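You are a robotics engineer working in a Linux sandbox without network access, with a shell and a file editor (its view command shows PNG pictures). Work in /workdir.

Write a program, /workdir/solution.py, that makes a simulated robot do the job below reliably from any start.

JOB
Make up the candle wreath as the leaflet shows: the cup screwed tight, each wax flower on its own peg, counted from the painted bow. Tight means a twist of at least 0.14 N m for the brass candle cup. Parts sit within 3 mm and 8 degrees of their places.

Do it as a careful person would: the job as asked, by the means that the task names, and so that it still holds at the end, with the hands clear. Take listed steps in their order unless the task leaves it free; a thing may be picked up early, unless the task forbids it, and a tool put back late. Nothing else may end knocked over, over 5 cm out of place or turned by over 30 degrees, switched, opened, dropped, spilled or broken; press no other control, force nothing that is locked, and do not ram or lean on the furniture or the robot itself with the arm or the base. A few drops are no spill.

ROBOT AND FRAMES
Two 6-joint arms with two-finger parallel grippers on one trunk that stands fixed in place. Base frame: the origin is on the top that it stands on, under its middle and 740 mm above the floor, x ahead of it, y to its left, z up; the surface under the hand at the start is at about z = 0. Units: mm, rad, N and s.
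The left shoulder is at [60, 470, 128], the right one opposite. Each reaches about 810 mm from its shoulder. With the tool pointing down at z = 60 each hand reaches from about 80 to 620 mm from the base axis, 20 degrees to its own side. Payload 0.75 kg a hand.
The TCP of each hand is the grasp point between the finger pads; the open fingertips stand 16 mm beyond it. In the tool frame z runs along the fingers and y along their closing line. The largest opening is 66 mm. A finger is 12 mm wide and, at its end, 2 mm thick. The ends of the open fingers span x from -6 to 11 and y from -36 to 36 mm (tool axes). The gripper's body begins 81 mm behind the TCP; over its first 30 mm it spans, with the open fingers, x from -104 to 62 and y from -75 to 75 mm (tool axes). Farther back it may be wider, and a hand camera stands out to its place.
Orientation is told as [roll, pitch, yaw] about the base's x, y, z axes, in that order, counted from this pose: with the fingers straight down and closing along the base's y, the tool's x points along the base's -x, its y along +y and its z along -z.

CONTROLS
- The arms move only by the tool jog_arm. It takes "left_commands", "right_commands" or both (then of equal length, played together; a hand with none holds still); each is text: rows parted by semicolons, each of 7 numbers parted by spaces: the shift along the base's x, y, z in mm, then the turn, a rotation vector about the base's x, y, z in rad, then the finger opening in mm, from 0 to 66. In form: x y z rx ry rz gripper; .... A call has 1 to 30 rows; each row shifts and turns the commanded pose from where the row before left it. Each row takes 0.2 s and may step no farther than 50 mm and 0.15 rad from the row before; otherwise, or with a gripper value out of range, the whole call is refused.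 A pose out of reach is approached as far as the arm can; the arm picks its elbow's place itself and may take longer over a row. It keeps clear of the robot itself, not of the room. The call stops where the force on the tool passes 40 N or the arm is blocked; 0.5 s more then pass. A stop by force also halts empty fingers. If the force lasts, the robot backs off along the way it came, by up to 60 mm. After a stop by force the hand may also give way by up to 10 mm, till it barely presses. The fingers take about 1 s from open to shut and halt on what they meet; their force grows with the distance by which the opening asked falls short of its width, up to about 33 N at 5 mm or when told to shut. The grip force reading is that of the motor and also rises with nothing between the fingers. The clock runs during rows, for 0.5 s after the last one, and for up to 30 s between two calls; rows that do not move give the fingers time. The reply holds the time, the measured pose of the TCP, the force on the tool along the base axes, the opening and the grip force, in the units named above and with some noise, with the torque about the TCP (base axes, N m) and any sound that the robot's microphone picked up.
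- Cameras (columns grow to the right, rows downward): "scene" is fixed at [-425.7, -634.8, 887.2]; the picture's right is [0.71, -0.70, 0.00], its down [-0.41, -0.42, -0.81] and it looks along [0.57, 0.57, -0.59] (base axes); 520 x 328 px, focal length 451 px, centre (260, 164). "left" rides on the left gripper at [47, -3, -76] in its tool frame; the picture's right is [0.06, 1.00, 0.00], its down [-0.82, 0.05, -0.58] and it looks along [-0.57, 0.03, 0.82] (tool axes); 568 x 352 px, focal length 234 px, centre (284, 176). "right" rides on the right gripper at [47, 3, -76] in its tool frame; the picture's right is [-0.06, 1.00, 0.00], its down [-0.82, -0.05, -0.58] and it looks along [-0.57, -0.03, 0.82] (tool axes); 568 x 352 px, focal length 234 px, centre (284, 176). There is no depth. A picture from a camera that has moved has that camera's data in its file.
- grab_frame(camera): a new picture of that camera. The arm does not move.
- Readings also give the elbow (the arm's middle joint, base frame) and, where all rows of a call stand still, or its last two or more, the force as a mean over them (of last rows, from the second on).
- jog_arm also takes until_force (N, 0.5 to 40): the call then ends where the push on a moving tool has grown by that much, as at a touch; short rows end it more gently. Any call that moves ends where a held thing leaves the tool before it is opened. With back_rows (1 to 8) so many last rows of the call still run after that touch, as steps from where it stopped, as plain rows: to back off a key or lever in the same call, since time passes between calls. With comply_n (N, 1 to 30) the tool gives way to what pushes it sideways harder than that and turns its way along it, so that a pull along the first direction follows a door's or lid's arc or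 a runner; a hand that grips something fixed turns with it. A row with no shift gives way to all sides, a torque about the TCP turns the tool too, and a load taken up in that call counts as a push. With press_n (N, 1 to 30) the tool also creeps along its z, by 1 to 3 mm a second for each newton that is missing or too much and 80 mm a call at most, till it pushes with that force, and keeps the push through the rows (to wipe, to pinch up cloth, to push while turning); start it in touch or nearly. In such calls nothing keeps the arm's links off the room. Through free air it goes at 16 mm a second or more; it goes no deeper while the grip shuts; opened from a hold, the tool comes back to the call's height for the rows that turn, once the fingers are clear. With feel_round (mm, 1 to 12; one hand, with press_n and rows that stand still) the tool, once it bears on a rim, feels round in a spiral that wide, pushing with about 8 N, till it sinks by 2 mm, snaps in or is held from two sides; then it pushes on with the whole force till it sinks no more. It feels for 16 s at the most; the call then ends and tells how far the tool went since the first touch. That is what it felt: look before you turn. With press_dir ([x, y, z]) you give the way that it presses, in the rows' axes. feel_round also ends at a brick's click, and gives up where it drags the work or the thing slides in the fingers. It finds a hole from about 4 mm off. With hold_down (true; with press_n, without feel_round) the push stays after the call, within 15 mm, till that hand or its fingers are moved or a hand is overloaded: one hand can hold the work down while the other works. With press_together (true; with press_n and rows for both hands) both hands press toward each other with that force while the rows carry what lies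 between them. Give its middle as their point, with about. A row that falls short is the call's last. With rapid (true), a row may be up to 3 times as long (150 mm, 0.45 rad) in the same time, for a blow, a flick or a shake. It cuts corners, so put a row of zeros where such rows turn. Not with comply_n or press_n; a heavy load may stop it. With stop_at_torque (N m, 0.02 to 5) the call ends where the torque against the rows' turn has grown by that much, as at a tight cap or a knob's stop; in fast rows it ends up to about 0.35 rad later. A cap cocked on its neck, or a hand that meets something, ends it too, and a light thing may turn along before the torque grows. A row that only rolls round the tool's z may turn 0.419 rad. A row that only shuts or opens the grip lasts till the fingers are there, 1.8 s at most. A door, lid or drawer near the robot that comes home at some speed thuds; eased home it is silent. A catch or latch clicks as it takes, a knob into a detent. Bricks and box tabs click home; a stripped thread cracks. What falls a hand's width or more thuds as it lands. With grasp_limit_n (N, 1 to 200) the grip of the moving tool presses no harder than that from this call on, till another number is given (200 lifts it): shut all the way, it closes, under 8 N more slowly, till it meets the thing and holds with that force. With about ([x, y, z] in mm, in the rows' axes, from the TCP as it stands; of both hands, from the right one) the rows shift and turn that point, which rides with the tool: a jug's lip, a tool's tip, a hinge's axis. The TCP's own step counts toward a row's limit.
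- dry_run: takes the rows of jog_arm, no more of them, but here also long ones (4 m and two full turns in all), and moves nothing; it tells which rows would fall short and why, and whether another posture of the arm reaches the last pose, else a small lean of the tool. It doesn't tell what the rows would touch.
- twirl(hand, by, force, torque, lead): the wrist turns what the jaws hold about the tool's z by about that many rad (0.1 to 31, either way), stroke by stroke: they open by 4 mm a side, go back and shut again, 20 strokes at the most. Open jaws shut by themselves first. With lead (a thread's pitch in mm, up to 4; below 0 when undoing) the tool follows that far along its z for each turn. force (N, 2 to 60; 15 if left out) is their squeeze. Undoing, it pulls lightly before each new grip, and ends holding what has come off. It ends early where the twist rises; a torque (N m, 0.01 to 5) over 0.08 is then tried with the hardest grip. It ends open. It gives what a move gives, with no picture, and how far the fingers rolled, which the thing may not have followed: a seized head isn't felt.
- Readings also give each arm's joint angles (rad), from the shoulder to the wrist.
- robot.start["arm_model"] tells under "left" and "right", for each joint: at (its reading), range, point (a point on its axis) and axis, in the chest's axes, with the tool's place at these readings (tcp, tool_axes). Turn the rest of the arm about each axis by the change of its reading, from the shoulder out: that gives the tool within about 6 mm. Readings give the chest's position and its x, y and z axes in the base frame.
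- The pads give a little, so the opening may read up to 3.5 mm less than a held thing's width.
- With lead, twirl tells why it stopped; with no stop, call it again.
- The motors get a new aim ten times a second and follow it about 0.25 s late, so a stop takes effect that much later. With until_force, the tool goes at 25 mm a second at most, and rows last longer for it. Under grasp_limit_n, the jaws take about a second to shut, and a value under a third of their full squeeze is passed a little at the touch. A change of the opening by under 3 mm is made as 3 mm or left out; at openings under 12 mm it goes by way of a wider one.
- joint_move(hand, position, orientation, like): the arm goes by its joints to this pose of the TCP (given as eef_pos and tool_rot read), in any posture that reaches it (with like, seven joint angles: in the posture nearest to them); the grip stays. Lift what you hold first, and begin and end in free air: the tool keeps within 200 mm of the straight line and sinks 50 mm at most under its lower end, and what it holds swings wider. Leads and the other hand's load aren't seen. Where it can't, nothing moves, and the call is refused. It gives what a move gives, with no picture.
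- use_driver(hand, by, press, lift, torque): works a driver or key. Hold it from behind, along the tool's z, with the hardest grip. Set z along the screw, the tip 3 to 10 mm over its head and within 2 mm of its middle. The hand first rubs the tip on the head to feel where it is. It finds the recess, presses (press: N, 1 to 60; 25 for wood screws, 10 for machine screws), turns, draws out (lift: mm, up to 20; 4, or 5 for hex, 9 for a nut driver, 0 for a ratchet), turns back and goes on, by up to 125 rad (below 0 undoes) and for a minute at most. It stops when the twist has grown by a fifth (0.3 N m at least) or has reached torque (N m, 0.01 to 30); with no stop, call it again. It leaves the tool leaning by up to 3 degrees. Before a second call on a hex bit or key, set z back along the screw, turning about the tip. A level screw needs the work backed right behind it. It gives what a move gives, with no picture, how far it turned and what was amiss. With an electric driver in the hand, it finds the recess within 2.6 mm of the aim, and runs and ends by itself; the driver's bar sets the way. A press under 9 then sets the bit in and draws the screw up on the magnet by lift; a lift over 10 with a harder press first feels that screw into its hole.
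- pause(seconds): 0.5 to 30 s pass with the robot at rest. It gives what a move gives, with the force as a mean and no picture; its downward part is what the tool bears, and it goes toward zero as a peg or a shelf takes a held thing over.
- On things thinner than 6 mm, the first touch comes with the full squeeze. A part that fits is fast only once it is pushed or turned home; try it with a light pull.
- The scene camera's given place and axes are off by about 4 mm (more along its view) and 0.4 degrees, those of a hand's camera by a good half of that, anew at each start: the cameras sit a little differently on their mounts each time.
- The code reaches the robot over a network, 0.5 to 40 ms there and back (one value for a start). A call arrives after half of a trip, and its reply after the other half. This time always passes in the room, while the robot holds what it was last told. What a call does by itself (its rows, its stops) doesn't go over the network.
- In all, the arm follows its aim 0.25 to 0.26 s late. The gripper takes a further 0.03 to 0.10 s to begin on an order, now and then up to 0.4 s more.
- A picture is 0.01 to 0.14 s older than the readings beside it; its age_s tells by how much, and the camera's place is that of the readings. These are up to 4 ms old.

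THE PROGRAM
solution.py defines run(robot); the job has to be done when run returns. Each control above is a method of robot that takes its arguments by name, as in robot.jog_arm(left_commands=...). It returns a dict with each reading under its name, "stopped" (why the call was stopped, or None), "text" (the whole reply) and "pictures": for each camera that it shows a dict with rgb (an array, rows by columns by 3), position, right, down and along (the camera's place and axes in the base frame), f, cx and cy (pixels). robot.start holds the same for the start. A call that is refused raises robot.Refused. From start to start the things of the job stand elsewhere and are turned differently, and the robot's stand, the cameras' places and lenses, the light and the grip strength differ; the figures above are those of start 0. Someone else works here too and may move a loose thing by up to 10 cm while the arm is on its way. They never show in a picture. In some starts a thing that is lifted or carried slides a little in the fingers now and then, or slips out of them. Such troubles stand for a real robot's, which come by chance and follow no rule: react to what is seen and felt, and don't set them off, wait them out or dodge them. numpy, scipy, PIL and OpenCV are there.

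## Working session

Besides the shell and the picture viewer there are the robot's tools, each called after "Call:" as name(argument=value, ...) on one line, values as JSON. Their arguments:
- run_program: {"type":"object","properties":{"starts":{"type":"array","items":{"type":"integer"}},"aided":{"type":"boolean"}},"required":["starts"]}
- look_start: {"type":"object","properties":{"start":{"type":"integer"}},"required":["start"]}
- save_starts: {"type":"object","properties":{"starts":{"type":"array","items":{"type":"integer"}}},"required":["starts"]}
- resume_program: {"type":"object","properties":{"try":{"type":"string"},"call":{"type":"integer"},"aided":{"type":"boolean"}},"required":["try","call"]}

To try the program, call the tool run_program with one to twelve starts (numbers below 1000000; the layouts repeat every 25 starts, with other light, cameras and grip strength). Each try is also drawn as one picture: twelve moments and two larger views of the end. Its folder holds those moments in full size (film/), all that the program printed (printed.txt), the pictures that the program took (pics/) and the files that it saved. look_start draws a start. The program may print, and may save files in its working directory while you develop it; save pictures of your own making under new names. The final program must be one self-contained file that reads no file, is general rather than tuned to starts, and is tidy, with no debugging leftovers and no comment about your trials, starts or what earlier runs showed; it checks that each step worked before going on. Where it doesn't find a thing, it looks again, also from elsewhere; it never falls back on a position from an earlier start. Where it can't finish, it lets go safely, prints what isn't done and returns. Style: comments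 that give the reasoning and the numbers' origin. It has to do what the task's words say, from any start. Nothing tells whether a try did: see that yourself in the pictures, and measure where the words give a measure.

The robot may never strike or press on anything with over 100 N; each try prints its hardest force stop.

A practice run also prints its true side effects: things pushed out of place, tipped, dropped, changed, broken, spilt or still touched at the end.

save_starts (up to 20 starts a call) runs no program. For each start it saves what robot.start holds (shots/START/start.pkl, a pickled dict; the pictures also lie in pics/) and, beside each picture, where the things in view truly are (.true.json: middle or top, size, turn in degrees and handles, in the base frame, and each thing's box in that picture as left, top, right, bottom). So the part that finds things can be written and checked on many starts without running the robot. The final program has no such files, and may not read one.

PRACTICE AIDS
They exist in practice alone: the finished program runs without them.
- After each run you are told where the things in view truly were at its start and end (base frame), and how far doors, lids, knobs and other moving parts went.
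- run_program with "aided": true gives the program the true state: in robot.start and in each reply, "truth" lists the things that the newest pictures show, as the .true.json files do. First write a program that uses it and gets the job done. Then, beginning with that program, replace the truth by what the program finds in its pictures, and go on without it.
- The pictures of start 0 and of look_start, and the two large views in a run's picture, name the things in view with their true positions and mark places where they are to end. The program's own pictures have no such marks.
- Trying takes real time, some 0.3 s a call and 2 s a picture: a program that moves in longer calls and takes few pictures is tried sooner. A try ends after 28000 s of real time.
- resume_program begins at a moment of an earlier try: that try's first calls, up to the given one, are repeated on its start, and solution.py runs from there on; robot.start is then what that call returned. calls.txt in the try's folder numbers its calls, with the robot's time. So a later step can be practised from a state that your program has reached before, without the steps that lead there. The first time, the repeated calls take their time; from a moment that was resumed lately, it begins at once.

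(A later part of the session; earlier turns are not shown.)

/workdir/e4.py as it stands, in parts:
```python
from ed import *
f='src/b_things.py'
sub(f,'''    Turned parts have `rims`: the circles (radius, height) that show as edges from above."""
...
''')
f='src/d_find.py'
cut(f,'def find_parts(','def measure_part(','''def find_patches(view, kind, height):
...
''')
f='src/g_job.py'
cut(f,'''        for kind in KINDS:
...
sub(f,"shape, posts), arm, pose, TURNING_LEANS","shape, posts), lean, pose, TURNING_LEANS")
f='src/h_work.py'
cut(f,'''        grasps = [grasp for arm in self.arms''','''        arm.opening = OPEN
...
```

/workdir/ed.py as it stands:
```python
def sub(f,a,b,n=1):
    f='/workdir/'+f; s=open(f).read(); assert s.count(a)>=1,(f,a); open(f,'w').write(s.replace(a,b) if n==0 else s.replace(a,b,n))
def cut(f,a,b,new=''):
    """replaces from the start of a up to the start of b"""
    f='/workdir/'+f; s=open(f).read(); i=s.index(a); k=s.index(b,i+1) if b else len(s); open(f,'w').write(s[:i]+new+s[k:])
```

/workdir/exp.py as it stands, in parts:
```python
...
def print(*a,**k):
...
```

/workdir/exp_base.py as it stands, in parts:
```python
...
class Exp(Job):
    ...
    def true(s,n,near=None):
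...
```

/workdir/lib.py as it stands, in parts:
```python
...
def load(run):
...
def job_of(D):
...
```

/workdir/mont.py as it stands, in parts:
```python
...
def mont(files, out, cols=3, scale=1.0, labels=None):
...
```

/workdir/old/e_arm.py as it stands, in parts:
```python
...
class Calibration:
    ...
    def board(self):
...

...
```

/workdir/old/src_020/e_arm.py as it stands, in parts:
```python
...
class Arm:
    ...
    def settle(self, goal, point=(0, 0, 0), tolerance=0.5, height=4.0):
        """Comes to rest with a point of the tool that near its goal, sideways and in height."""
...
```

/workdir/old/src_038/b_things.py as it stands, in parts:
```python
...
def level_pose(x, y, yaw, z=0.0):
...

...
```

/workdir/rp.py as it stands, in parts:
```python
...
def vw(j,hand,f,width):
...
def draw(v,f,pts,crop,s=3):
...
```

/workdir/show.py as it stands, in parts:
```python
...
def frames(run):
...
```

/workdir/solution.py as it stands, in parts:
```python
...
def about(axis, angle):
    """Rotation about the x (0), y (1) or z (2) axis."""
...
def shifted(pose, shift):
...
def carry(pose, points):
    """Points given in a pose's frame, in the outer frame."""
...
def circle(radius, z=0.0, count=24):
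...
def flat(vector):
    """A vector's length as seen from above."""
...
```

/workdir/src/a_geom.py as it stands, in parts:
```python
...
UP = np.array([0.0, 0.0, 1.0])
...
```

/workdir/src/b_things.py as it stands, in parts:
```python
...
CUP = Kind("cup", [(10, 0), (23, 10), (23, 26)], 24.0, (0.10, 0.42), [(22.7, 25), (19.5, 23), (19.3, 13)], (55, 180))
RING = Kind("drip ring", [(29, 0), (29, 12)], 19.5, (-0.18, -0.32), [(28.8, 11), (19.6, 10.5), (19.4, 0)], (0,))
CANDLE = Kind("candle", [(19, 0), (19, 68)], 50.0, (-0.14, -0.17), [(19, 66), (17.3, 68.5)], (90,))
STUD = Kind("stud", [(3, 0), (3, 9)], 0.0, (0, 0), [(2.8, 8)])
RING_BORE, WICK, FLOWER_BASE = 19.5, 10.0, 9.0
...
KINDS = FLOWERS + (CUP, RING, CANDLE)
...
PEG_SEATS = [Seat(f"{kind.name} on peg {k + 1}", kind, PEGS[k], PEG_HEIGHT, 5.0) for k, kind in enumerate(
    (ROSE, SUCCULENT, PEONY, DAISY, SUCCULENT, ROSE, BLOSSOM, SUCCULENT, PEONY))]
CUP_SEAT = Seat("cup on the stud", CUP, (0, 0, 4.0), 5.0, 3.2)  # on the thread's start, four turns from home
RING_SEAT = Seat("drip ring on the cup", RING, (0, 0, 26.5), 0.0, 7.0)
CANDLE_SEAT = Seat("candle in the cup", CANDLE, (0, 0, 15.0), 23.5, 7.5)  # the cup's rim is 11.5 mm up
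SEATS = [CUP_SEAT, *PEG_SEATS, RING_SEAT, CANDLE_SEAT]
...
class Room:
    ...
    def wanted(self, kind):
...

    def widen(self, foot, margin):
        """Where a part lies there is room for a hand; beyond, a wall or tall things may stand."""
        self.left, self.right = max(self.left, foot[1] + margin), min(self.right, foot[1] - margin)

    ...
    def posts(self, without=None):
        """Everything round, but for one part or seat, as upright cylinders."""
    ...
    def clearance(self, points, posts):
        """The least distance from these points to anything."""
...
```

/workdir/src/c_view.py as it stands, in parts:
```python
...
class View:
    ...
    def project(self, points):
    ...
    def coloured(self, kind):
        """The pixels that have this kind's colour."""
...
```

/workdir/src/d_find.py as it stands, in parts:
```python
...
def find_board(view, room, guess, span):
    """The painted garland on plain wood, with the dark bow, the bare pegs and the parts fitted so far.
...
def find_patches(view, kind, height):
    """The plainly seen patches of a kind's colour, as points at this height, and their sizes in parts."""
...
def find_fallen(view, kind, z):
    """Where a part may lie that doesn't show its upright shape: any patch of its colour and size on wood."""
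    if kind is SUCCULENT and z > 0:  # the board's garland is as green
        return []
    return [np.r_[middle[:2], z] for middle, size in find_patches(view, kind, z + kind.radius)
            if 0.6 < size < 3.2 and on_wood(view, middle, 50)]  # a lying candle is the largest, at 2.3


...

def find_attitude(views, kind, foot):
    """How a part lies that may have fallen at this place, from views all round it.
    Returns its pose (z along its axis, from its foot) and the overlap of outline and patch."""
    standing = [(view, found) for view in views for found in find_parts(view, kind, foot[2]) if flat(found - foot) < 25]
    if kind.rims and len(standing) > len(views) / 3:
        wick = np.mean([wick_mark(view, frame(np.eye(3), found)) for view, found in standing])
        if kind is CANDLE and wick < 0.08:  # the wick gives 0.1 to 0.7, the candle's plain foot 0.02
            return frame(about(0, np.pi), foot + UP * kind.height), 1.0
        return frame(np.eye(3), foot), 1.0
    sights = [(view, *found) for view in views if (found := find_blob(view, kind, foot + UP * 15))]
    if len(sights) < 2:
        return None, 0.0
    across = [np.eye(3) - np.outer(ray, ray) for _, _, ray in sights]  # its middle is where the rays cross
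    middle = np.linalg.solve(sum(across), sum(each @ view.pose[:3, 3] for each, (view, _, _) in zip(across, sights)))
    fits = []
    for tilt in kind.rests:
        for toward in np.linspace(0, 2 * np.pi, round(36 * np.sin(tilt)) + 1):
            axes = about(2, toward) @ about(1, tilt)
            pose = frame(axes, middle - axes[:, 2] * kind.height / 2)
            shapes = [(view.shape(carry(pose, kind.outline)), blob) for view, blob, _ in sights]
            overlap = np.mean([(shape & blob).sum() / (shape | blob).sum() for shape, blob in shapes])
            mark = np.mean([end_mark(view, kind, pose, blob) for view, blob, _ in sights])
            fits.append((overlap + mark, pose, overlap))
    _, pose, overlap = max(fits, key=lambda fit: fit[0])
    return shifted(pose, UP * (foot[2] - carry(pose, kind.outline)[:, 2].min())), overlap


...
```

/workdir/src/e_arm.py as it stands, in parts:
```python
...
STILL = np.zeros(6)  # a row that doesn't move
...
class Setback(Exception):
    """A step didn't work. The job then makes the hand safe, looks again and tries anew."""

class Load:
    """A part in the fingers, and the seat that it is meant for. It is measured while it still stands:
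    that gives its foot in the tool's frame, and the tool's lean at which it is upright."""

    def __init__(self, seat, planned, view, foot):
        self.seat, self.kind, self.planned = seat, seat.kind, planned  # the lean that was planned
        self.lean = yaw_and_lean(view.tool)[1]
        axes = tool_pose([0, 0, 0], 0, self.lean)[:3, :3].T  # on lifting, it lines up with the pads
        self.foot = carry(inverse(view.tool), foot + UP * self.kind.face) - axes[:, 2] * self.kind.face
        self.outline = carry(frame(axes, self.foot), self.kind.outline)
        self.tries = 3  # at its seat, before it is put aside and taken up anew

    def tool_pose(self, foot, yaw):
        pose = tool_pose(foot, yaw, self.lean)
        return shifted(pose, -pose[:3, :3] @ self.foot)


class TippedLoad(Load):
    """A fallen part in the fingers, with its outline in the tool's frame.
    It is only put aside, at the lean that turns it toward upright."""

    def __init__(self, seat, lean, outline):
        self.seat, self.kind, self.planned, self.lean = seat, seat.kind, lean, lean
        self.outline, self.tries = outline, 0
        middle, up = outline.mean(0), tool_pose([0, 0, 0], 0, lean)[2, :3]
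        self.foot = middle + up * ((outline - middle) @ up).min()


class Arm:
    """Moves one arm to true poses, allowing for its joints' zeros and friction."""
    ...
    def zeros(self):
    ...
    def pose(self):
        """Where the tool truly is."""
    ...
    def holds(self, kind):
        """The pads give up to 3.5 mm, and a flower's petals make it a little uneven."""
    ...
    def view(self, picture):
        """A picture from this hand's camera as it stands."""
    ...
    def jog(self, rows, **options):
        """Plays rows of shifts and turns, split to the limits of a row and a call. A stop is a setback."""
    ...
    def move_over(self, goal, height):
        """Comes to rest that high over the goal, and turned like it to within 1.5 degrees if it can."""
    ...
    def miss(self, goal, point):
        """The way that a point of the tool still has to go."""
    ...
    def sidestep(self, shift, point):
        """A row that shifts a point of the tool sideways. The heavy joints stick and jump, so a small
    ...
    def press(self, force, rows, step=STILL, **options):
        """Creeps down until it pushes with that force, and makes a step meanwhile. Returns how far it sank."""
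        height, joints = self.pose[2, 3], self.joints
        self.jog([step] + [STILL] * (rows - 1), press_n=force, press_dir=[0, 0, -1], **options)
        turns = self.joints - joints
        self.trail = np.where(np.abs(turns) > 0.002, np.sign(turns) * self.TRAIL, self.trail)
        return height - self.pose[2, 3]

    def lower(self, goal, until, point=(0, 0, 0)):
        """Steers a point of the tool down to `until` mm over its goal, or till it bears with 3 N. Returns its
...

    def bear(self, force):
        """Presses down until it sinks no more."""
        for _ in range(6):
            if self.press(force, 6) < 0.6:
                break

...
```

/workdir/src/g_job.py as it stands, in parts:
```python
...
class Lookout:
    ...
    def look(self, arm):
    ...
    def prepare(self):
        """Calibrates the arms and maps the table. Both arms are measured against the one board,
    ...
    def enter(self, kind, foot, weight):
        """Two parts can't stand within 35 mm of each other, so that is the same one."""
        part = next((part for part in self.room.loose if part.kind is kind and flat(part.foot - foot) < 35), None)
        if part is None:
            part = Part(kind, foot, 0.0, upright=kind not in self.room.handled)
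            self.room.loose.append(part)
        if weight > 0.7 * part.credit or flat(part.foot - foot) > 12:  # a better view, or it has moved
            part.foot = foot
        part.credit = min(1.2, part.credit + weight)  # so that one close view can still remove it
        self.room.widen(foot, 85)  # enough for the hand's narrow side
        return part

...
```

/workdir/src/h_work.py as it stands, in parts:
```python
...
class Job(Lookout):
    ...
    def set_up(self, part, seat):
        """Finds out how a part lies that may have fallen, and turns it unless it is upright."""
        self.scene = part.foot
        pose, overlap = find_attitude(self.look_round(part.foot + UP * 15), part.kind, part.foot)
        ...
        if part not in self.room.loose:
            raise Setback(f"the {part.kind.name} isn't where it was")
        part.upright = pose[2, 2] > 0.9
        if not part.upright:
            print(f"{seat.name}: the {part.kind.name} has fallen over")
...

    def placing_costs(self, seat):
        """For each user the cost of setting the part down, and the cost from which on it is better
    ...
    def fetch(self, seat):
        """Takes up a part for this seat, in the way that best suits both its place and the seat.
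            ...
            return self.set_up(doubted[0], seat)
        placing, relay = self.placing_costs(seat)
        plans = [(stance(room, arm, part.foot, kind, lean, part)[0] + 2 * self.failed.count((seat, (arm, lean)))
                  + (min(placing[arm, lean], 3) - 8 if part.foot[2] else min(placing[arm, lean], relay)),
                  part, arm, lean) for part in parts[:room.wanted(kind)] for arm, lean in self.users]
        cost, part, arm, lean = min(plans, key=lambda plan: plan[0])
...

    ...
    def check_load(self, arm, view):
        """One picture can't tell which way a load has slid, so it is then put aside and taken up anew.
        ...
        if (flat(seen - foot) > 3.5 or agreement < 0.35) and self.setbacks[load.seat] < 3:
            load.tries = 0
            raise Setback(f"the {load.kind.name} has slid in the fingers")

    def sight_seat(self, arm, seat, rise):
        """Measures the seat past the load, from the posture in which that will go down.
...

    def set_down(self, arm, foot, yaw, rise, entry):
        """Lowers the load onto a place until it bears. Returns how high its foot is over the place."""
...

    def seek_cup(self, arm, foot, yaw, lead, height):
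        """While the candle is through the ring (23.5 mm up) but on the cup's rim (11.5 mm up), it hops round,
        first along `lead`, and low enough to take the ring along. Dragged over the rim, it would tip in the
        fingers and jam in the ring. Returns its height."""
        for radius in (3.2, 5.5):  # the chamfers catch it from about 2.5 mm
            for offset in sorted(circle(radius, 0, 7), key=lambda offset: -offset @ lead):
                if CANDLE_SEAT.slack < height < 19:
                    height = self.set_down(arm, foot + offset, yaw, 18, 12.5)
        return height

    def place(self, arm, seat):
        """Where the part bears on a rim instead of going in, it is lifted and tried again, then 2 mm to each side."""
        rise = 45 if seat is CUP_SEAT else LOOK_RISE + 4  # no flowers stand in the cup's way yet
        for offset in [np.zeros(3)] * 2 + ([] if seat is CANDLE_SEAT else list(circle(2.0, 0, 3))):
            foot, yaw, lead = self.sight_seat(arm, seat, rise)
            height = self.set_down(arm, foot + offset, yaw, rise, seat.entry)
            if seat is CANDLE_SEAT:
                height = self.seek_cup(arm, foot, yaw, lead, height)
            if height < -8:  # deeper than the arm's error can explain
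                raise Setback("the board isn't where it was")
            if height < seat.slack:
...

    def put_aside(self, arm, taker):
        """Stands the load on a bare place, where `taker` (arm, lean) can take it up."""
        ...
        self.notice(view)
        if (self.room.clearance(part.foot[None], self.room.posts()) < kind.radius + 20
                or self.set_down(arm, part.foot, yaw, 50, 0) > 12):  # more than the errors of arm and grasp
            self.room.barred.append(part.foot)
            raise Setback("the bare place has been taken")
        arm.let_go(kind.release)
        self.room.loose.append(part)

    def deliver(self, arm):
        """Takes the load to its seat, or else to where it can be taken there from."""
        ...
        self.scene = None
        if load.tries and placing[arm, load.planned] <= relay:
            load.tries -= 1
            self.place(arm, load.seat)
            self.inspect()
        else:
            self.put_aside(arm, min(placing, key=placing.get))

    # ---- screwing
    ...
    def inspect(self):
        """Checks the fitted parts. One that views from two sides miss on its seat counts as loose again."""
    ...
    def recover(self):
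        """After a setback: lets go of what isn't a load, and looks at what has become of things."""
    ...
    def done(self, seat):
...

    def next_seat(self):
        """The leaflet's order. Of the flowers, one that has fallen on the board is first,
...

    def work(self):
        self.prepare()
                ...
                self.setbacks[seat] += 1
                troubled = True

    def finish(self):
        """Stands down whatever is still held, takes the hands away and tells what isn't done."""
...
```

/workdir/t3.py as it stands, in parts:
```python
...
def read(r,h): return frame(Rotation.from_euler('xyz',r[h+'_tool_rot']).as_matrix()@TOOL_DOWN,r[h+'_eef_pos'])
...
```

View /workdir/m.png

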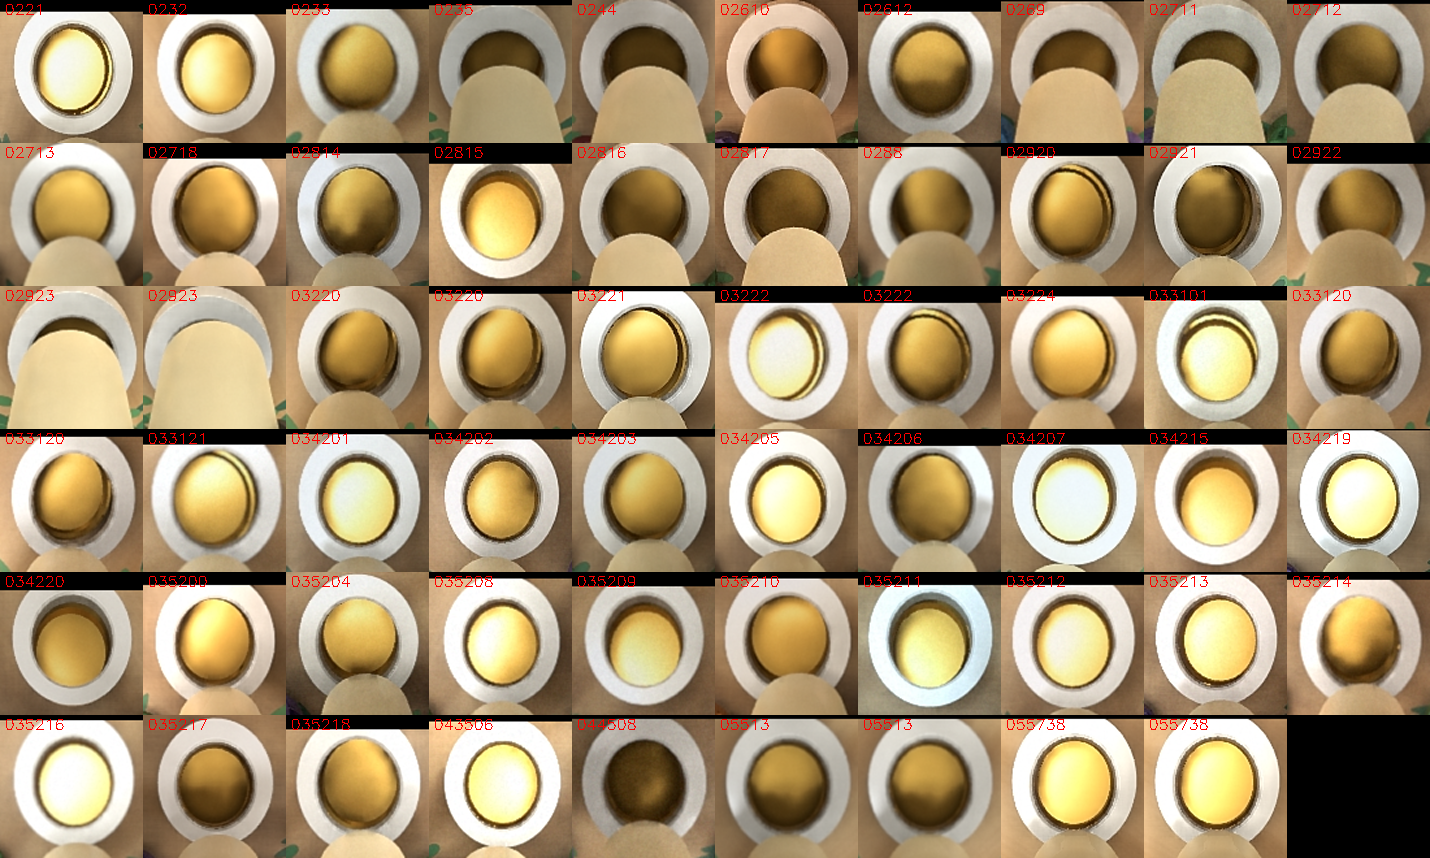

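```bash
cd /workdir; cat > e1.py <<'E'
from ed import *
f='src/e_arm.py'
sub(f,'''class Load:
''','''class Slide(Setback):
    """The load has moved in the fingers. It is put down before anything else is done."""


class Load:
''')
sub(f,'''        self.tries = 3  # at its seat, before it is put aside and taken up anew

''','''        self.tries = 3  # at its seat, before it is put aside and taken up anew
        self.play = 0.0  # how much lower it may hang than was measured

    def doubt(self):
        """It may have slid as far as the fingertips. So it is carried that much higher, and only put aside."""
        if not self.play:
            self.tries, self.play = 0, self.kind.height + 16 - self.kind.grip
            self.outline = np.r_[self.outline, self.outline - self.play * tool_pose([0, 0, 0], 0, self.lean)[2, :3]]

''')
sub(f,"self.outline, self.tries = outline, 0\n","self.outline, self.tries, self.play = outline, 0, 0.0\n")
sub(f,'''        """Creeps down until it pushes with that force, and makes a step meanwhile. Returns how far it sank."""
        height, joints = self.pose[2, 3], self.joints
        self.jog([step] + [STILL] * (rows - 1), press_n=force, press_dir=[0, 0, -1], **options)
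''','''        """Creeps down (up, for a force below 0) until it pushes with that force, and makes a step meanwhile.
        Returns how far it sank."""
        height, joints = self.pose[2, 3], self.joints
        self.jog([step] + [STILL] * (rows - 1), press_n=abs(force), press_dir=[0, 0, -1 if force > 0 else 1], **options)
''')
sub(f,'''    def bear(self, force):
''','''    def lift(self, goal, until, point):
        """Creeps up till a point of the tool is `until` mm over its goal. A row that is
        as short as that would be lost in the joints' friction."""
        for _ in range(16):
            if -self.miss(goal, point)[2] < until:
                self.press(-3, 1)

    def bear(self, force):
''')
f='src/g_job.py'
sub(f,'''        self.room.widen(foot, 85)  # enough for the hand's narrow side
''','')
f='src/b_things.py'
sub(f,'''    def widen(self, foot, margin):
        """Where a part lies there is room for a hand; beyond, a wall or tall things may stand."""
''','''    def widen(self, foot, margin=85):
        """Where a part surely lies there is room for the hand's narrow side; beyond, a wall or tall things may stand."""
''')
f='src/h_work.py'
sub(f,'''            raise Setback(f"the {part.kind.name} isn't where it was")
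        part.upright''','''            raise Setback(f"the {part.kind.name} isn't where it was")
        self.room.widen(part.foot)
        part.upright''')
sub(f,'''        placing, relay = self.placing_costs(seat)
        plans = [(stance''','''        parts = parts[:room.wanted(kind)]
        for part in parts:
            room.widen(part.foot)
        placing, relay = self.placing_costs(seat)
        plans = [(stance''')
sub(f,"for part in parts[:room.wanted(kind)] for arm, lean in self.users]","for part in parts for arm, lean in self.users]")
sub(f,'''            load.tries = 0
            raise Setback(f"the {load.kind.name} has slid in the fingers")''','''            load.doubt()
            raise Slide(f"the {load.kind.name} has slid in the fingers")''')
cut(f,'    def seek_cup(','    def place(','''    def seek_cup(self, arm, foot, yaw, lead, height):
        """While the candle is through the ring (23.5 mm up) but on the cup's rim (11.5 mm up), it hops round,
        first along `lead`, and low enough to take the ring along. Dragged over the rim or pressed on it hard,
        it would tip in the fingers and pull the ring off. Returns its height."""
        point, rim = arm.load.foot, height
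        for offset in sorted(circle(3.2, 0, 7), key=lambda offset: -offset @ lead):  # the chamfers catch from 2.5 mm
            if CANDLE_SEAT.slack < height < 19:
                self.check_load(arm, self.look(arm))
                goal = arm.load.tool_pose(foot + offset, yaw)
                arm.lift(goal, rim + 5, point)
                for _ in range(3):
                    arm.jog([arm.sidestep(arm.miss(goal, point) * min(1, 3.9 / flat(arm.miss(goal, point))), point)])
                arm.lower(goal, rim + 1, point)
                arm.bear(3)
                if -arm.miss(goal, point)[2] < rim - 0.5:
                    arm.bear(8)
                height = -arm.miss(goal, point)[2]
        return height

''')
sub(f,'''        for offset in [np.zeros(3)] * 2 + ([] if seat is CANDLE_SEAT else list(circle(2.0, 0, 3))):
''','''        for offset in [np.zeros(3)] + ([] if seat is CANDLE_SEAT else [np.zeros(3), *circle(2.0, 0, 3)]):
''')
sub(f,'''        if (self.room.clearance(part.foot[None], self.room.posts()) < kind.radius + 20
                or self.set_down(arm, part.foot, yaw, 50, 0) > 12):  # more than the errors of arm and grasp
            self.room.barred.append(part.foot)
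''','''        if (self.room.clearance(part.foot[None], self.room.posts()) < kind.radius + 20
                or self.set_down(arm, part.foot, yaw, 50, 0) > arm.load.play + 12):  # the errors of arm and grasp
            arm.load.doubt()  # or else it is the load that hangs lower
            self.room.barred.append(part.foot)
''')
sub(f,'''            self.place(arm, load.seat)
            self.inspect()
        else:
            self.put_aside(arm, min(placing, key=placing.get))
''','''            self.place(arm, load.seat)
        else:
            self.put_aside(arm, min(placing, key=placing.get))
        self.inspect()
''')
sub(f,'''                troubled = True
''','''                troubled = not isinstance(setback, Slide)
''')
E
python3 e1.py; cat > exp_hop.py <<'E'

def T(x,arm,*w):
    x.look(arm); c,r,u=x.true('candle'),x.true('ring'),x.true('cup')
    if c and r and u:
        a=np.radians(c['tilt'])
        LOG.write(f"T {x.robot.n} {' '.join(map(fmt,w))} est {carry(arm.pose,arm.load.foot)} | candle {np.array(c['centre'][:2])-u['centre'][:2]} z {c['foot_top_z'][0]} tilt {c['tilt']} ring {np.array(r['centre'])-u['centre']} tilt {r['tilt']}\n")
_bear=Arm.bear
def bear(a,force):
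    _bear(a,force)
    if a.load and a.load.kind is CANDLE and X.watch: T(X,a,'bear',force)
Arm.bear=bear
def experiment(x):
    global X
    X=x; x.watch=False
    x.prepare()
    for seat in (CUP_SEAT,RING_SEAT):
        for _ in range(5):
            try:
                if not any(a.load for a in x.arms): x.fetch(seat)
                x.deliver(next(a for a in x.arms if a.load))
                if x.done(seat): break
            except Setback as e:
                print(seat.name,e); x.recover()
    for _ in range(4):
        try: x.fetch(CANDLE_SEAT); break
        except Setback as e: print(e); x.recover()
    arm=next(a for a in x.arms if a.load)
    foot,yaw,lead=x.sight_seat(arm,CANDLE_SEAT,62)
    x.watch=True
    h=x.set_down(arm,foot,yaw,62,23.5); point=arm.load.foot
    home=np.r_[carry(arm.pose,point)[:2],foot[2]]
    for k,ang in enumerate((0,np.pi,np.pi/2,-np.pi/2)):
        off=3.8*about(2,yaw+ang)[:,0]; goal=arm.load.tool_pose(home+off,yaw)
        LOG.write(f'T trial {k} off {off}\n')
        arm.lift(goal,17,point)
        for _ in range(3): arm.jog([arm.sidestep(arm.miss(goal, point) * min(1, 3.9 / flat(arm.miss(goal, point))), point)])
        arm.lower(goal,13,point); arm.bear(3)
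        if -arm.miss(goal,point)[2]>2.5: arm.bear(8)
        h=-arm.miss(goal,point)[2]; n=x.robot.n
        try: h2=x.seek_cup(arm,home+off,yaw,about(2,1.2+k)[:,0],h)
        except Setback as e: print(e); break
        print(f'trial {k} first {h:.1f} then {h2:.1f} calls {x.robot.n-n}')
        if h2>7.5: break
        home=np.r_[carry(arm.pose,point)[:2],foot[2]]
E
cat src/*.py exp_base.py exp_hop.py > solution.py; python3 -c "import ast;ast.parse(open('solution.py').read())"
```

```text
(no output)
```

Call:
run_program(starts=[738,3], aided=true)

```text
start 738: the program ran to its end; ended at 499 s after 320 calls; force stops 0; side effects: wreath candle is still touched; picture: runs/056_start738/film.png
truly, at the start (base frame, mm): wreath board middle [357.0, 23.0, 15.0], turned -9.0 degrees; wreath rose middle [273.0, 348.0, 20.0], turned -110.0 degrees; wreath succulent middle [146.0, -12.0, 15.0], turned 40.0 degrees; wreath peony middle [472.0, -335.0, 16.0], turned -78.0 degrees; wreath daisy middle [186.0, 133.0, 10.0], turned 157.0 degrees; wreath succulent middle [305.0, 269.0, 15.0], turned -104.0 degrees; wreath rose middle [376.0, -264.0, 20.0], turned -94.0 degrees; wreath blossom middle [439.0, 258.0, 12.0], turned -150.0 degrees; wreath peony middle [373.0, 364.0, 16.0], turned 111.0 degrees; pillar candle middle [274.0, -310.0, 39.0], turned -25.0 degrees; china drip ring middle [136.0, 263.0, 6.0], turned -51.0 degrees; candle wreath leaflet middle [601.0, 2.0, 133.0], turned -89.0 degrees; tall upright middle [415.0, -587.0, 107.0], turned -90.0 degrees; short upright middle [365.0, -587.0, 65.0], turned -90.0 degrees
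truly, at the end (base frame, mm): wreath board middle [356.0, 22.0, 15.0], turned -11.0 degrees; wreath rose middle [273.0, 348.0, 20.0], turned -110.0 degrees; wreath succulent middle [146.0, -12.0, 15.0], turned 40.0 degrees; wreath peony middle [472.0, -335.0, 16.0], turned -78.0 degrees; wreath daisy middle [186.0, 133.0, 10.0], turned 157.0 degrees; wreath succulent middle [305.0, 269.0, 15.0], turned -104.0 degrees; wreath rose middle [376.0, -264.0, 20.0], turned -94.0 degrees; wreath blossom middle [439.0, 258.0, 12.0], turned -150.0 degrees; wreath succulent middle [158.0, -185.0, 15.0], turned -2.0 degrees; wreath peony middle [373.0, 364.0, 16.0], turned 111.0 degrees; pillar candle middle [357.0, 27.0, 97.0], turned -152.0 degrees; china drip ring middle [357.0, 23.0, 52.0], turned 62.0 degrees; brass candle cup middle [356.0, 22.0, 33.0], turned -117.0 degrees; candle wreath leaflet middle [601.0, 2.0, 133.0], turned -89.0 degrees
trial 0 first 0.1 then 0.1 calls 0
trial 1 first 23.4 then 23.4 calls 0

start 3: the program ran to its end; ended at 407 s after 248 calls; force stops 0; side effects: wreath candle is still touched; picture: runs/056_start3/film.png
truly, at the start (base frame, mm): wreath board middle [406.0, 179.0, 15.0], turned -82.0 degrees; wreath rose middle [463.0, 348.0, 20.0], turned 32.0 degrees; wreath succulent middle [365.0, -196.0, 15.0], turned 57.0 degrees; wreath peony middle [251.0, -120.0, 16.0], turned 38.0 degrees; wreath daisy middle [221.0, 383.0, 10.0], turned -179.0 degrees; wreath succulent middle [362.0, 355.0, 15.0], turned -26.0 degrees; wreath rose middle [414.0, -18.0, 20.0], turned -142.0 degrees; wreath blossom middle [361.0, 516.0, 12.0], turned -54.0 degrees; wreath succulent middle [259.0, -27.0, 15.0],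 turned -24.0 degrees; wreath peony middle [205.0, 183.0, 16.0], turned 153.0 degrees; pillar candle middle [243.0, -234.0, 39.0], turned 179.0 degrees; china drip ring middle [566.0, 411.0, 6.0], turned -155.0 degrees; brass candle cup middle [124.0, 70.0, 13.0], turned 24.0 degrees; candle wreath leaflet middle [661.0, 103.0, 133.0], turned -92.0 degrees; tall upright middle [465.0, -437.0, 107.0], turned -90.0 degrees; short upright middle [415.0, -437.0, 65.0], turned -90.0 degrees
truly, at the end (base frame, mm): wreath board middle [407.0, 178.0, 15.0], turned -82.0 degrees; wreath rose middle [463.0, 348.0, 20.0], turned 32.0 degrees; wreath succulent middle [365.0, -196.0, 15.0], turned 57.0 degrees; wreath peony middle [251.0, -120.0, 16.0], turned 38.0 degrees; wreath daisy middle [221.0, 383.0, 10.0], turned -179.0 degrees; wreath succulent middle [362.0, 355.0, 15.0], turned -26.0 degrees; wreath rose middle [414.0, -18.0, 20.0], turned -142.0 degrees; wreath blossom middle [361.0, 516.0, 12.0], turned -54.0 degrees; wreath succulent middle [259.0, -27.0, 15.0], turned -24.0 degrees; wreath peony middle [205.0, 183.0, 16.0], turned 153.0 degrees; pillar candle middle [244.0, -234.0, 39.0], turned 179.0 degrees; china drip ring middle [408.0, 177.0, 52.0], turned 172.0 degrees; brass candle cup middle [407.0, 178.0, 33.0], turned -140.0 degrees; header sign middle [290.0, -450.0, 31.0], turned -90.0 degrees; sign rest middle [290.0, -450.0, 8.0], turned -90.0 degrees; short upright middle [415.0, -437.0, 65.0], turned -90.0 degrees
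Traceback (most recent call last):
  File "solution.py", line 1978, in run
    try: experiment(x)
         ~~~~~~~~~~^^^
  File "solution.py", line 2025, in experiment
    foot,yaw,lead=x.sight_seat(arm,CANDLE_SEAT,62)
                  ~~~~~~~~~~~~^^^^^^^^^^^^^^^^^^^^
  File "solution.py", line 1656, in sight_seat
    view, yaw = self.bring(arm, before, seat, rise)
                ~~~~~~~~~~^^^^^^^^^^^^^^^^^^^^^^^^^
  File "solution.py", line 1632, in bring
    raise Setback(f"there is no room to set the {load.kind.name} down")
<run_path>.Setback: there is no room to set the candle down
```

```bash
cd /workdir; for r in runs/056_*; do grep '^T' $r/log.txt | cut -c1-150; done; awk '/T trial 0/{p=1} /T trial 1/{p=0} p' runs/056_start738/log.txt | cut -c1-135 | head -45
```

```text
T 270 bear 3 est [358.95  19.65  35.14] | candle [0. 1.] z 34.0 tilt 1 ring [-1.  0. 19.] tilt 0
T trial 0 off [-0.02 -3.8   0.  ]
T 294 bear 3 est [358.48  18.09  35.09] | candle [0. 1.] z 34.0 tilt 1 ring [ 0. -1. 19.] tilt 0
T trial 1 off [0.02 3.8  0.  ]
T 318 bear 3 est [358.41  22.75  58.4 ] | candle [1. 5.] z 57.0 tilt 2 ring [ 1.  1. 19.] tilt 0
T 320 bear 8 est [358.36  22.9   58.39] | candle [1. 5.] z 57.0 tilt 2 ring [ 1.  1. 19.] tilt 0
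T trial 0 off [-0.02 -3.8   0.  ]
      j 1 3 asked [0. 0. 0.] got [-0.1 -0.2  0.1] z 35.2 dq [ 0 -1  2  0 -1  0] F [2 3 0] w 36.6
      j 1 3 asked [0. 0. 0.] got [ 0.  -0.   0.1] z 35.3 dq [0 0 0 0 0 0] F [ 3  3 -2] w 36.6
      j 1 3 asked [0. 0. 0.] got [-0.7 -0.8  1.6] z 37.0 dq [ 0 -1 -4  0  9 -1] F [-4 -7 -5] w 36.6
      j 1 3 asked [0. 0. 0.] got [ 0.  -0.1  0.2] z 37.2 dq [ 0 -1  0  0  0  0] F [-2 -3 -4] w 36.6
      j 1 3 asked [0. 0. 0.] got [-0.4 -0.5  0.4] z 37.6 dq [ 0  0 -2  1  4  0] F [-2 -4 -5] w 36.6
      j 1 3 asked [0. 0. 0.] got [ 0.1 -0.5  2.8] z 40.4 dq [ 0  0 -9 -1 11  1] F [-4 -6 -5] w 36.6
      j 1 3 asked [0. 0. 0.] got [-0.1  0.2  1. ] z 41.4 dq [ 0  0 -4  0  4  1] F [-3 -7 -5] w 36.6
      j 1 3 asked [0. 0. 0.] got [ 0.  -0.5  1.9] z 43.3 dq [ 0 -1 -5  0  7 -2] F [-4 -7 -4] w 36.6
      j 1 3 asked [0. 0. 0.] got [-0.4 -0.3  0.6] z 43.9 dq [ 0  0 -2  0  4  2] F [-4 -6 -4] w 36.6
      j 1 3 asked [0. 0. 0.] got [0.2 0.3 3.3] z 47.2 dq [ 0 -1 -9  1  8  1] F [ -5 -10  -4] w 36.6
      j 1 3 asked [0. 0. 0.] got [0.4 0.3 2.8] z 50.0 dq [ 0 -1 -8  0  6  1] F [ -6 -10  -5] w 36.6
      j 1 3 asked [0. 0. 0.] got [-0.3 -0.4  0.2] z 50.2 dq [ 0  1 -3  1  5 -1] F [-4 -6 -4] w 36.6
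      j 1 3 asked [0. 0. 0.] got [0.1 0.6 2.7] z 52.9 dq [ 1 -1 -7 -1  5  2] F [ -6 -10  -4] w 36.6
      j 1 - asked [ 0.9 -1.6 -0.3] got [ 0.3 -0.5  0.6] z 53.5 dq [ 1  1 -3 -6  4  3] F [ 1  2 -1] w 36.6
      j 1 - asked [ 0.6 -1.2 -0.2] got [ 1.2 -0.9  0.1] z 53.5 dq [ 0  0 -1 -6  1  0] F [ 0 -1 -2] w 36.6
      j 1 - asked [-0.3 -0.5 -0.1] got [-0.4 -0.8 -1.7] z 51.8 dq [ 1  0  6 -2 -2  0] F [ 1  4 -1] w 36.6
      j 1 3 asked [-0.   0.1  0. ] got [-0.  -1.5 -0. ] z 51.8 dq [ 0 -2  4 -4  2  1] F [1 1 0] w 36.6
      j 1 3 asked [0.  1.1 0.2] got [0.8 1.1 0.1] z 51.8 dq [ 0  4 -7  1  0  0] F [0 1 0] w 36.6
      j 1 3 asked [-0.5  0.3  0.1] got [-0.4  1.8  0. ] z 51.9 dq [ 1 -2  5  2 -9  0] F [4 7 3] w 36.6
      j 1 3 asked [-0.3 -0.8 -0.1] got [-1.3 -0.5 -4.6] z 47.2 dq [ 0  1 13  4 -8 -1] F [ 6 10  2] w 36.6
      j 6 3 asked [0. 0. 0.] got [  0.    1.1 -10.5] z 36.7 dq [  1  -1  38   0 -43  -4] F [ 6 10  3] w 36.6
      j 6 3 asked [0. 0. 0.] got [ 0.4  0.5 -1.6] z 35.1 dq [-1  0  6  1 -9 -1] F [4 6 4] w 36.6
      j 6 3 asked [0. 0. 0.] got [0. 0. 0.] z 35.1 dq [0 0 0 0 0 0] F [2 3 2] w 36.6
T 294 bear 3 est [358.48  18.09  35.09] | candle [0. 1.] z 34.0 tilt 1 ring [ 0. -1. 19.] tilt 0
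```

```bash
cd /workdir; awk '/T trial 1/{p=1} p' runs/056_start738/log.txt | cut -c1-135 | tail -18
```

```text
      j 1 3 asked [0. 0. 0.] got [0.  0.1 1.2] z 43.4 dq [ 1  3 -9 -1  8  1] F [-5 -9 -4] w 36.8
      j 1 3 asked [0. 0. 0.] got [-0.7 -0.8  1.1] z 44.6 dq [ 0  0 -4 -1  8  3] F [-5 -9 -3] w 36.8
      j 1 3 asked [0. 0. 0.] got [ 0.1 -0.   1.7] z 46.3 dq [-1 -2 -2  1  2 -3] F [ -6 -10  -4] w 36.8
      j 1 3 asked [0. 0. 0.] got [-0.3 -0.5  0.1] z 46.4 dq [ 0  0 -1  1  3  1] F [-5 -7 -4] w 36.8
      j 1 3 asked [0. 0. 0.] got [ 0.  -0.   2.3] z 48.7 dq [ 1 -2 -4 -2  5  3] F [-6 -9 -3] w 36.8
      j 1 3 asked [0. 0. 0.] got [0.2 0.8 2.1] z 50.8 dq [  0   2 -10   1   7  -1] F [ -8 -10  -4] w 36.8
      j 1 3 asked [0. 0. 0.] got [-0.1 -0.5  0.7] z 51.5 dq [ 0  0 -3  0  5  2] F [-6 -9 -5] w 36.8
      j 1 3 asked [0. 0. 0.] got [0.4 0.6 3.7] z 55.2 dq [  0   1 -14   0  11  -1] F [ -7 -11  -4] w 36.8
      j 1 - asked [0.7 3.  0.5] got [1.9 2.8 1.8] z 57.0 dq [ 0  0 -4  0 -9  0] F [-1  0  0] w 36.8
      j 1 - asked [-0.3  2.9  0.5] got [-0.8  3.4  2.8] z 59.8 dq [ 0 -1 -7 10 -3  1] F [ -6 -11  -1] w 36.8
      j 1 - asked [0.3 0.2 0. ] got [0.  0.3 0.2] z 60.0 dq [ 0 -1  1  1 -2  0] F [ -9 -12  -4] w 36.6
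      j 4 3 asked [ 0.2 -0.1 -0. ] got [ 1.6  2.7 -1.6] z 58.4 dq [  0 -10  25   0 -35  -4] F [ 5  8 12] w 36.6
      j 4 3 asked [-0.8 -1.7 -0.4] got [-1.6 -2.4  0.2] z 58.5 dq [ 0 -1  0  0 12 -1] F [0 1 4] w 36.6
      j 4 3 asked [ 0.2 -0.2 -0. ] got [ 0.1  0.2 -0.1] z 58.4 dq [ 0 -1  3  1 -3 -1] F [2 3 6] w 36.6
      j 6 3 asked [0. 0. 0.] got [ 0.2  0.3 -0. ] z 58.4 dq [ 0  2 -4  0  2  0] F [ 5  5 10] w 36.6
T 318 bear 3 est [358.41  22.75  58.4 ] | candle [1. 5.] z 57.0 tilt 2 ring [ 1.  1. 19.] tilt 0
      j 6 8 asked [0. 0. 0.] got [-0.1  0.2 -0. ] z 58.4 dq [ 0  0  0  1  0 -1] F [ 4  5 11] w 36.6
T 320 bear 8 est [358.36  22.9   58.39] | candle [1. 5.] z 57.0 tilt 2 ring [ 1.  1. 19.] tilt 0
```

```bash
cd /workdir; cat > e2.py <<'E'
from ed import *
f='src/e_arm.py'
cut(f,'    def lift(','    def bear(','''    def hop(self, goal, until, point):
        """Creeps up till a point of the tool is `until` mm over its goal, which leaves it up to 5 mm
        higher, and steps over the goal. A plain row as short as that is lost in the joints' friction."""
        for _ in range(16):
            if -self.miss(goal, point)[2] < until:
                self.press(-3, 1)
        for share in (0.55, 1.0):  # two steps, each small enough for the wrist
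            self.jog([self.sidestep(share * self.miss(goal, point), point)])

''')
f='src/h_work.py'
cut(f,'    def set_down(','    def place(','''    def settle(self, arm, goal, entry):
        """Lowers the load toward the tool's goal until it bears. Returns how high it then is over that."""
        point = arm.load.foot
        arm.lower(goal, entry + 1, point)  # from there on a correction would drag the work
        arm.bear(3)
        if 2.5 < -arm.miss(goal, point)[2] < entry + 2:  # a part that is a little aside sticks on the chamfer
            arm.bear(8)
        if not arm.holds(arm.load.kind):
            raise Setback(f"the {arm.load.kind.name} has slipped out")
        return -arm.miss(goal, point)[2]

    def set_down(self, arm, foot, yaw, rise, entry):
        goal = arm.load.tool_pose(foot, yaw)
        arm.move_over(goal, rise)
        return self.settle(arm, goal, entry)

    def seek_cup(self, arm, foot, yaw, lead, height):
        """While the candle is through the ring (23.5 mm up) but on the cup's rim (11.5 mm up), it hops round,
        first along `lead`, and low enough to take the ring along. Dragged over the rim, it would tip in the
        fingers and pull the ring off. Returns its height."""
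        for offset in sorted(circle(3.2, 0, 7), key=lambda offset: -offset @ lead):  # the chamfers catch from 2.5 mm
            if CANDLE_SEAT.slack < height < 19:
                self.check_load(arm, self.look(arm))
                goal = arm.load.tool_pose(foot + offset, yaw)
                arm.hop(goal, height + 1.5, arm.load.foot)
                height = self.settle(arm, goal, height)
        return height

''')
f='src/d_find.py'
sub(f,'''def find_attitude(''','''def silhouette(view, kind, pose):
    """The pixels of a part that lies in this pose. The ring can be seen through."""
    shape = view.shape(carry(pose, kind.outline))
    if kind is RING:
        shape &= ~np.all([view.shape(carry(pose, circle(RING_BORE, z))) for z in (0, kind.height)], axis=0)
    return shape


def find_attitude(''')
sub(f,"shapes = [(view.shape(carry(pose, kind.outline)), blob)","shapes = [(silhouette(view, kind, pose), blob)")
f='src/b_things.py'
sub(f,"(19.4, 0)], (0,))","(19.4, 0)],\n            (0, 15, 30, 40, 50, 60, 70))  # it can lean on the cup or on a flower")
E
python3 e2.py; cat > t_lean.py <<'E'
from rp import *
D=load('055_start738'); j=job_of(D); fr=dict(frames('054_start738'))
room=j.room; room.board=level_pose(360,26,0,20); room.leaflet=D['log'][-1]['leaflet']
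views=[]; ims=[]
for c in (729,731,733,788,800,837,834):
    h='left' if 'left' in fr[c] else 'right'
    a,v=vw(j,h,fr[c],66); room.fitted=SEATS[:10]
    pl=find_board(v,room,(360,26,0),(24,24,np.pi))[0]; room.board=level_pose(*pl,20); room.handled=set(KINDS)
    free=v.free; fitted=[v.shape(s.kind.outline+room.foot(s),3) for s in room.fitted]
    v.free=free*~np.any(fitted,axis=0)
    print(c,pl,[(m.round(),round(s,2)) for m,s in find_patches(v,RING,45) if s>0.08 and flat(m-room.board[:3,3])<110]); v.free=free
    views.append(v)
t=time.time(); pose,ov=find_attitude(views[:4],RING,np.array([360,9,20.])); print(time.time()-t,ov,carry(pose,UP*6),np.degrees(np.arccos(pose[2,2])),pose[:3,2])
for c,v in zip((729,731,733,788,800,837,834),views):
    x,y=v.project(np.array([360,15,45.])).astype(int); cr=(max(0,y-50),y+50,x-50,x+50)
    ims.append(draw(v,fr[c],[(carry(pose,RING.outline),(0,0,255))],cr,2))
    ims.append(cv2.resize(cv2.cvtColor(np.uint8(v.coloured(RING))[cr[0]:cr[1],cr[2]:cr[3]]*255,cv2.COLOR_GRAY2BGR),None,fx=2,fy=2))
mont(ims[::2]+ims[1::2],'m.png',7)
E
python3 t_lean.py
```

```text
729 [358.75  26.    -1.89] [(array([358.,   0.,  45.]), np.float64(0.22))]
731 [359.    26.    -1.91] [(array([357.,  -7.,  45.]), np.float64(0.32))]
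733 [362.    25.25  -1.92] [(array([361.,  -5.,  45.]), np.float64(0.36))]
788 [361.5   25.25  -1.91] [(array([362.,  -5.,  45.]), np.float64(0.36))]
800 [358.75  26.75  -1.9 ] [(array([358.,   1.,  45.]), np.float64(0.22))]
837 [360.25  26.5   -1.91] [(array([362.,  -2.,  45.]), np.float64(0.28))]
834 [362.5   26.5   -1.91] [(array([362.,  -2.,  45.]), np.float64(0.32))]
0.23357558250427246 0.8462287620128058 [361.12   7.32  46.07] 50.0 [-0.   -0.77  0.64]
```

View /workdir/m.png

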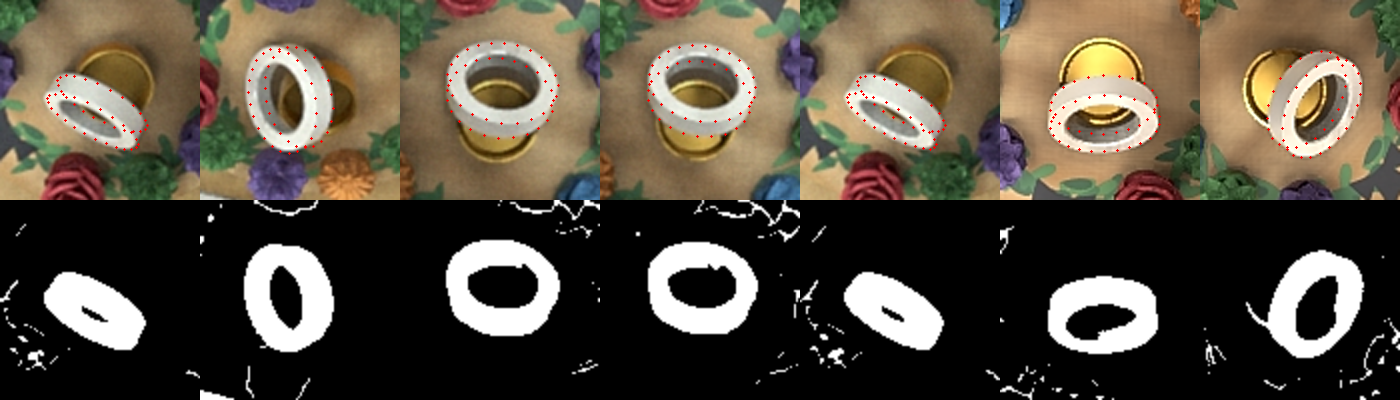

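```bash
cd /workdir; cat > e3.py <<'E'
from ed import *
f='src/d_find.py'
sub(f,'''    return [np.r_[middle[:2], z] for middle, size in find_patches(view, kind, z + kind.radius)
            if 0.6 < size < 3.2 and''','''    least = 0.18 if kind is RING and z > 0 else 0.6  # half of a ring that leans on the cup counts as the cup's
    return [np.r_[middle[:2], z] for middle, size in find_patches(view, kind, z + kind.radius)
            if least < size < 3.2 and''')
sub(f,'''    return shifted(pose, UP * (foot[2] - carry(pose, kind.outline)[:, 2].min())), overlap
''','''    over = carry(pose, kind.outline)[:, 2].min() - foot[2]
    return pose if foot[2] and over > 8 else shifted(pose, -UP * over), overlap  # on the wreath it may lie on others
''')
f='src/h_work.py'
sub(f,"part.upright = pose[2, 2] > 0.9\n","part.upright = pose[2, 2] > 0.99 and pose[2, 3] < part.foot[2] + 8\n")
sub(f,"if load.tries and placing[arm, load.planned] <= relay:","if load.tries and load.seat in self.due() and placing[arm, load.planned] <= relay:")
cut(f,'    def next_seat(','    def work(','''    def due(self):
        """The seats whose turn it is, in the leaflet's order."""
        stages = ([CUP_SEAT], PEG_SEATS, [RING_SEAT], [CANDLE_SEAT])
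        return next(filter(None, ([seat for seat in stage if not self.done(seat)] for stage in stages)), [])

    def next_seat(self):
        """A part that has fallen on the board is first, for it may block the others' seats.
        Of the flowers, those far from the arms are next, while there is most room."""
        fallen = [part.kind for part in self.room.loose if part.foot[2] > 0]
        seats = [seat for seat in SEATS if seat in self.due() or seat.kind in fallen and not self.done(seat)]
        return max(seats, default=None, key=lambda seat: (3 * (seat.kind in fallen) - self.setbacks[seat], min(
            flat(self.room.foot(seat) - arm.link.shoulder) for arm in self.arms)))

''')
f='src/b_things.py'
sub(f,'''"""Where a part surely lies there is room for the hand's narrow side; beyond, a wall or tall things may stand."""''','''"""Round a part that is sure there is room for the hand's narrow side; beyond, a wall may stand."""''')
E
python3 e3.py; cat > exp_hop.py <<'E'

def T(x,arm,*w):
    x.look(arm); c,r,u=x.true('candle'),x.true('ring'),x.true('cup')
    if c and r and u:
        LOG.write(f"T {x.robot.n} {' '.join(map(fmt,w))} est {carry(arm.pose,arm.load.foot)} | candle {np.array(c['centre'][:2])-u['centre'][:2]} z {c['foot_top_z'][0]} tilt {c['tilt']} ring {np.array(r['centre'])-u['centre']} tilt {r['tilt']}\n")
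PEG_SEATS_ALL=list(PEG_SEATS)
def settle(x,arm,goal,entry):
    h=Job.settle(x,arm,goal,entry)
    if arm.load.kind is CANDLE: T(x,arm,'settle',h)
    return h
Exp.settle=settle
Exp.done=lambda x,seat: seat in PEG_SEATS or Job.done(x,seat)
COUNT={'ring':0,'candle':0}
def sight_seat(x,arm,seat,rise):
    if seat is CANDLE_SEAT and COUNT['candle']==0:
        COUNT['candle']+=1; L=arm.load; up=tool_pose([0,0,0],0,L.lean)[2,:3]; L.foot=L.foot+22*up; L.outline=L.outline+22*up; print('fake slide')
    foot,yaw,lead=Job.sight_seat(x,arm,seat,rise)
    if seat is RING_SEAT:
        COUNT['ring']+=1
        if COUNT['ring']==1: foot=foot+24*about(2,yaw)[:,0]*(1 if arm.hand=='left' else -1); print('ring far off')
        else: foot=foot+4.0*about(2,yaw+1.0)[:,0]; print('ring 4 off')
    return foot,yaw,lead
Exp.sight_seat=sight_seat
def experiment(x):
    x.work(); x.finish()
E
cat src/*.py exp_base.py exp_hop.py > solution.py; python3 -c "import ast;ast.parse(open('solution.py').read())"
```

```text
(no output)
```

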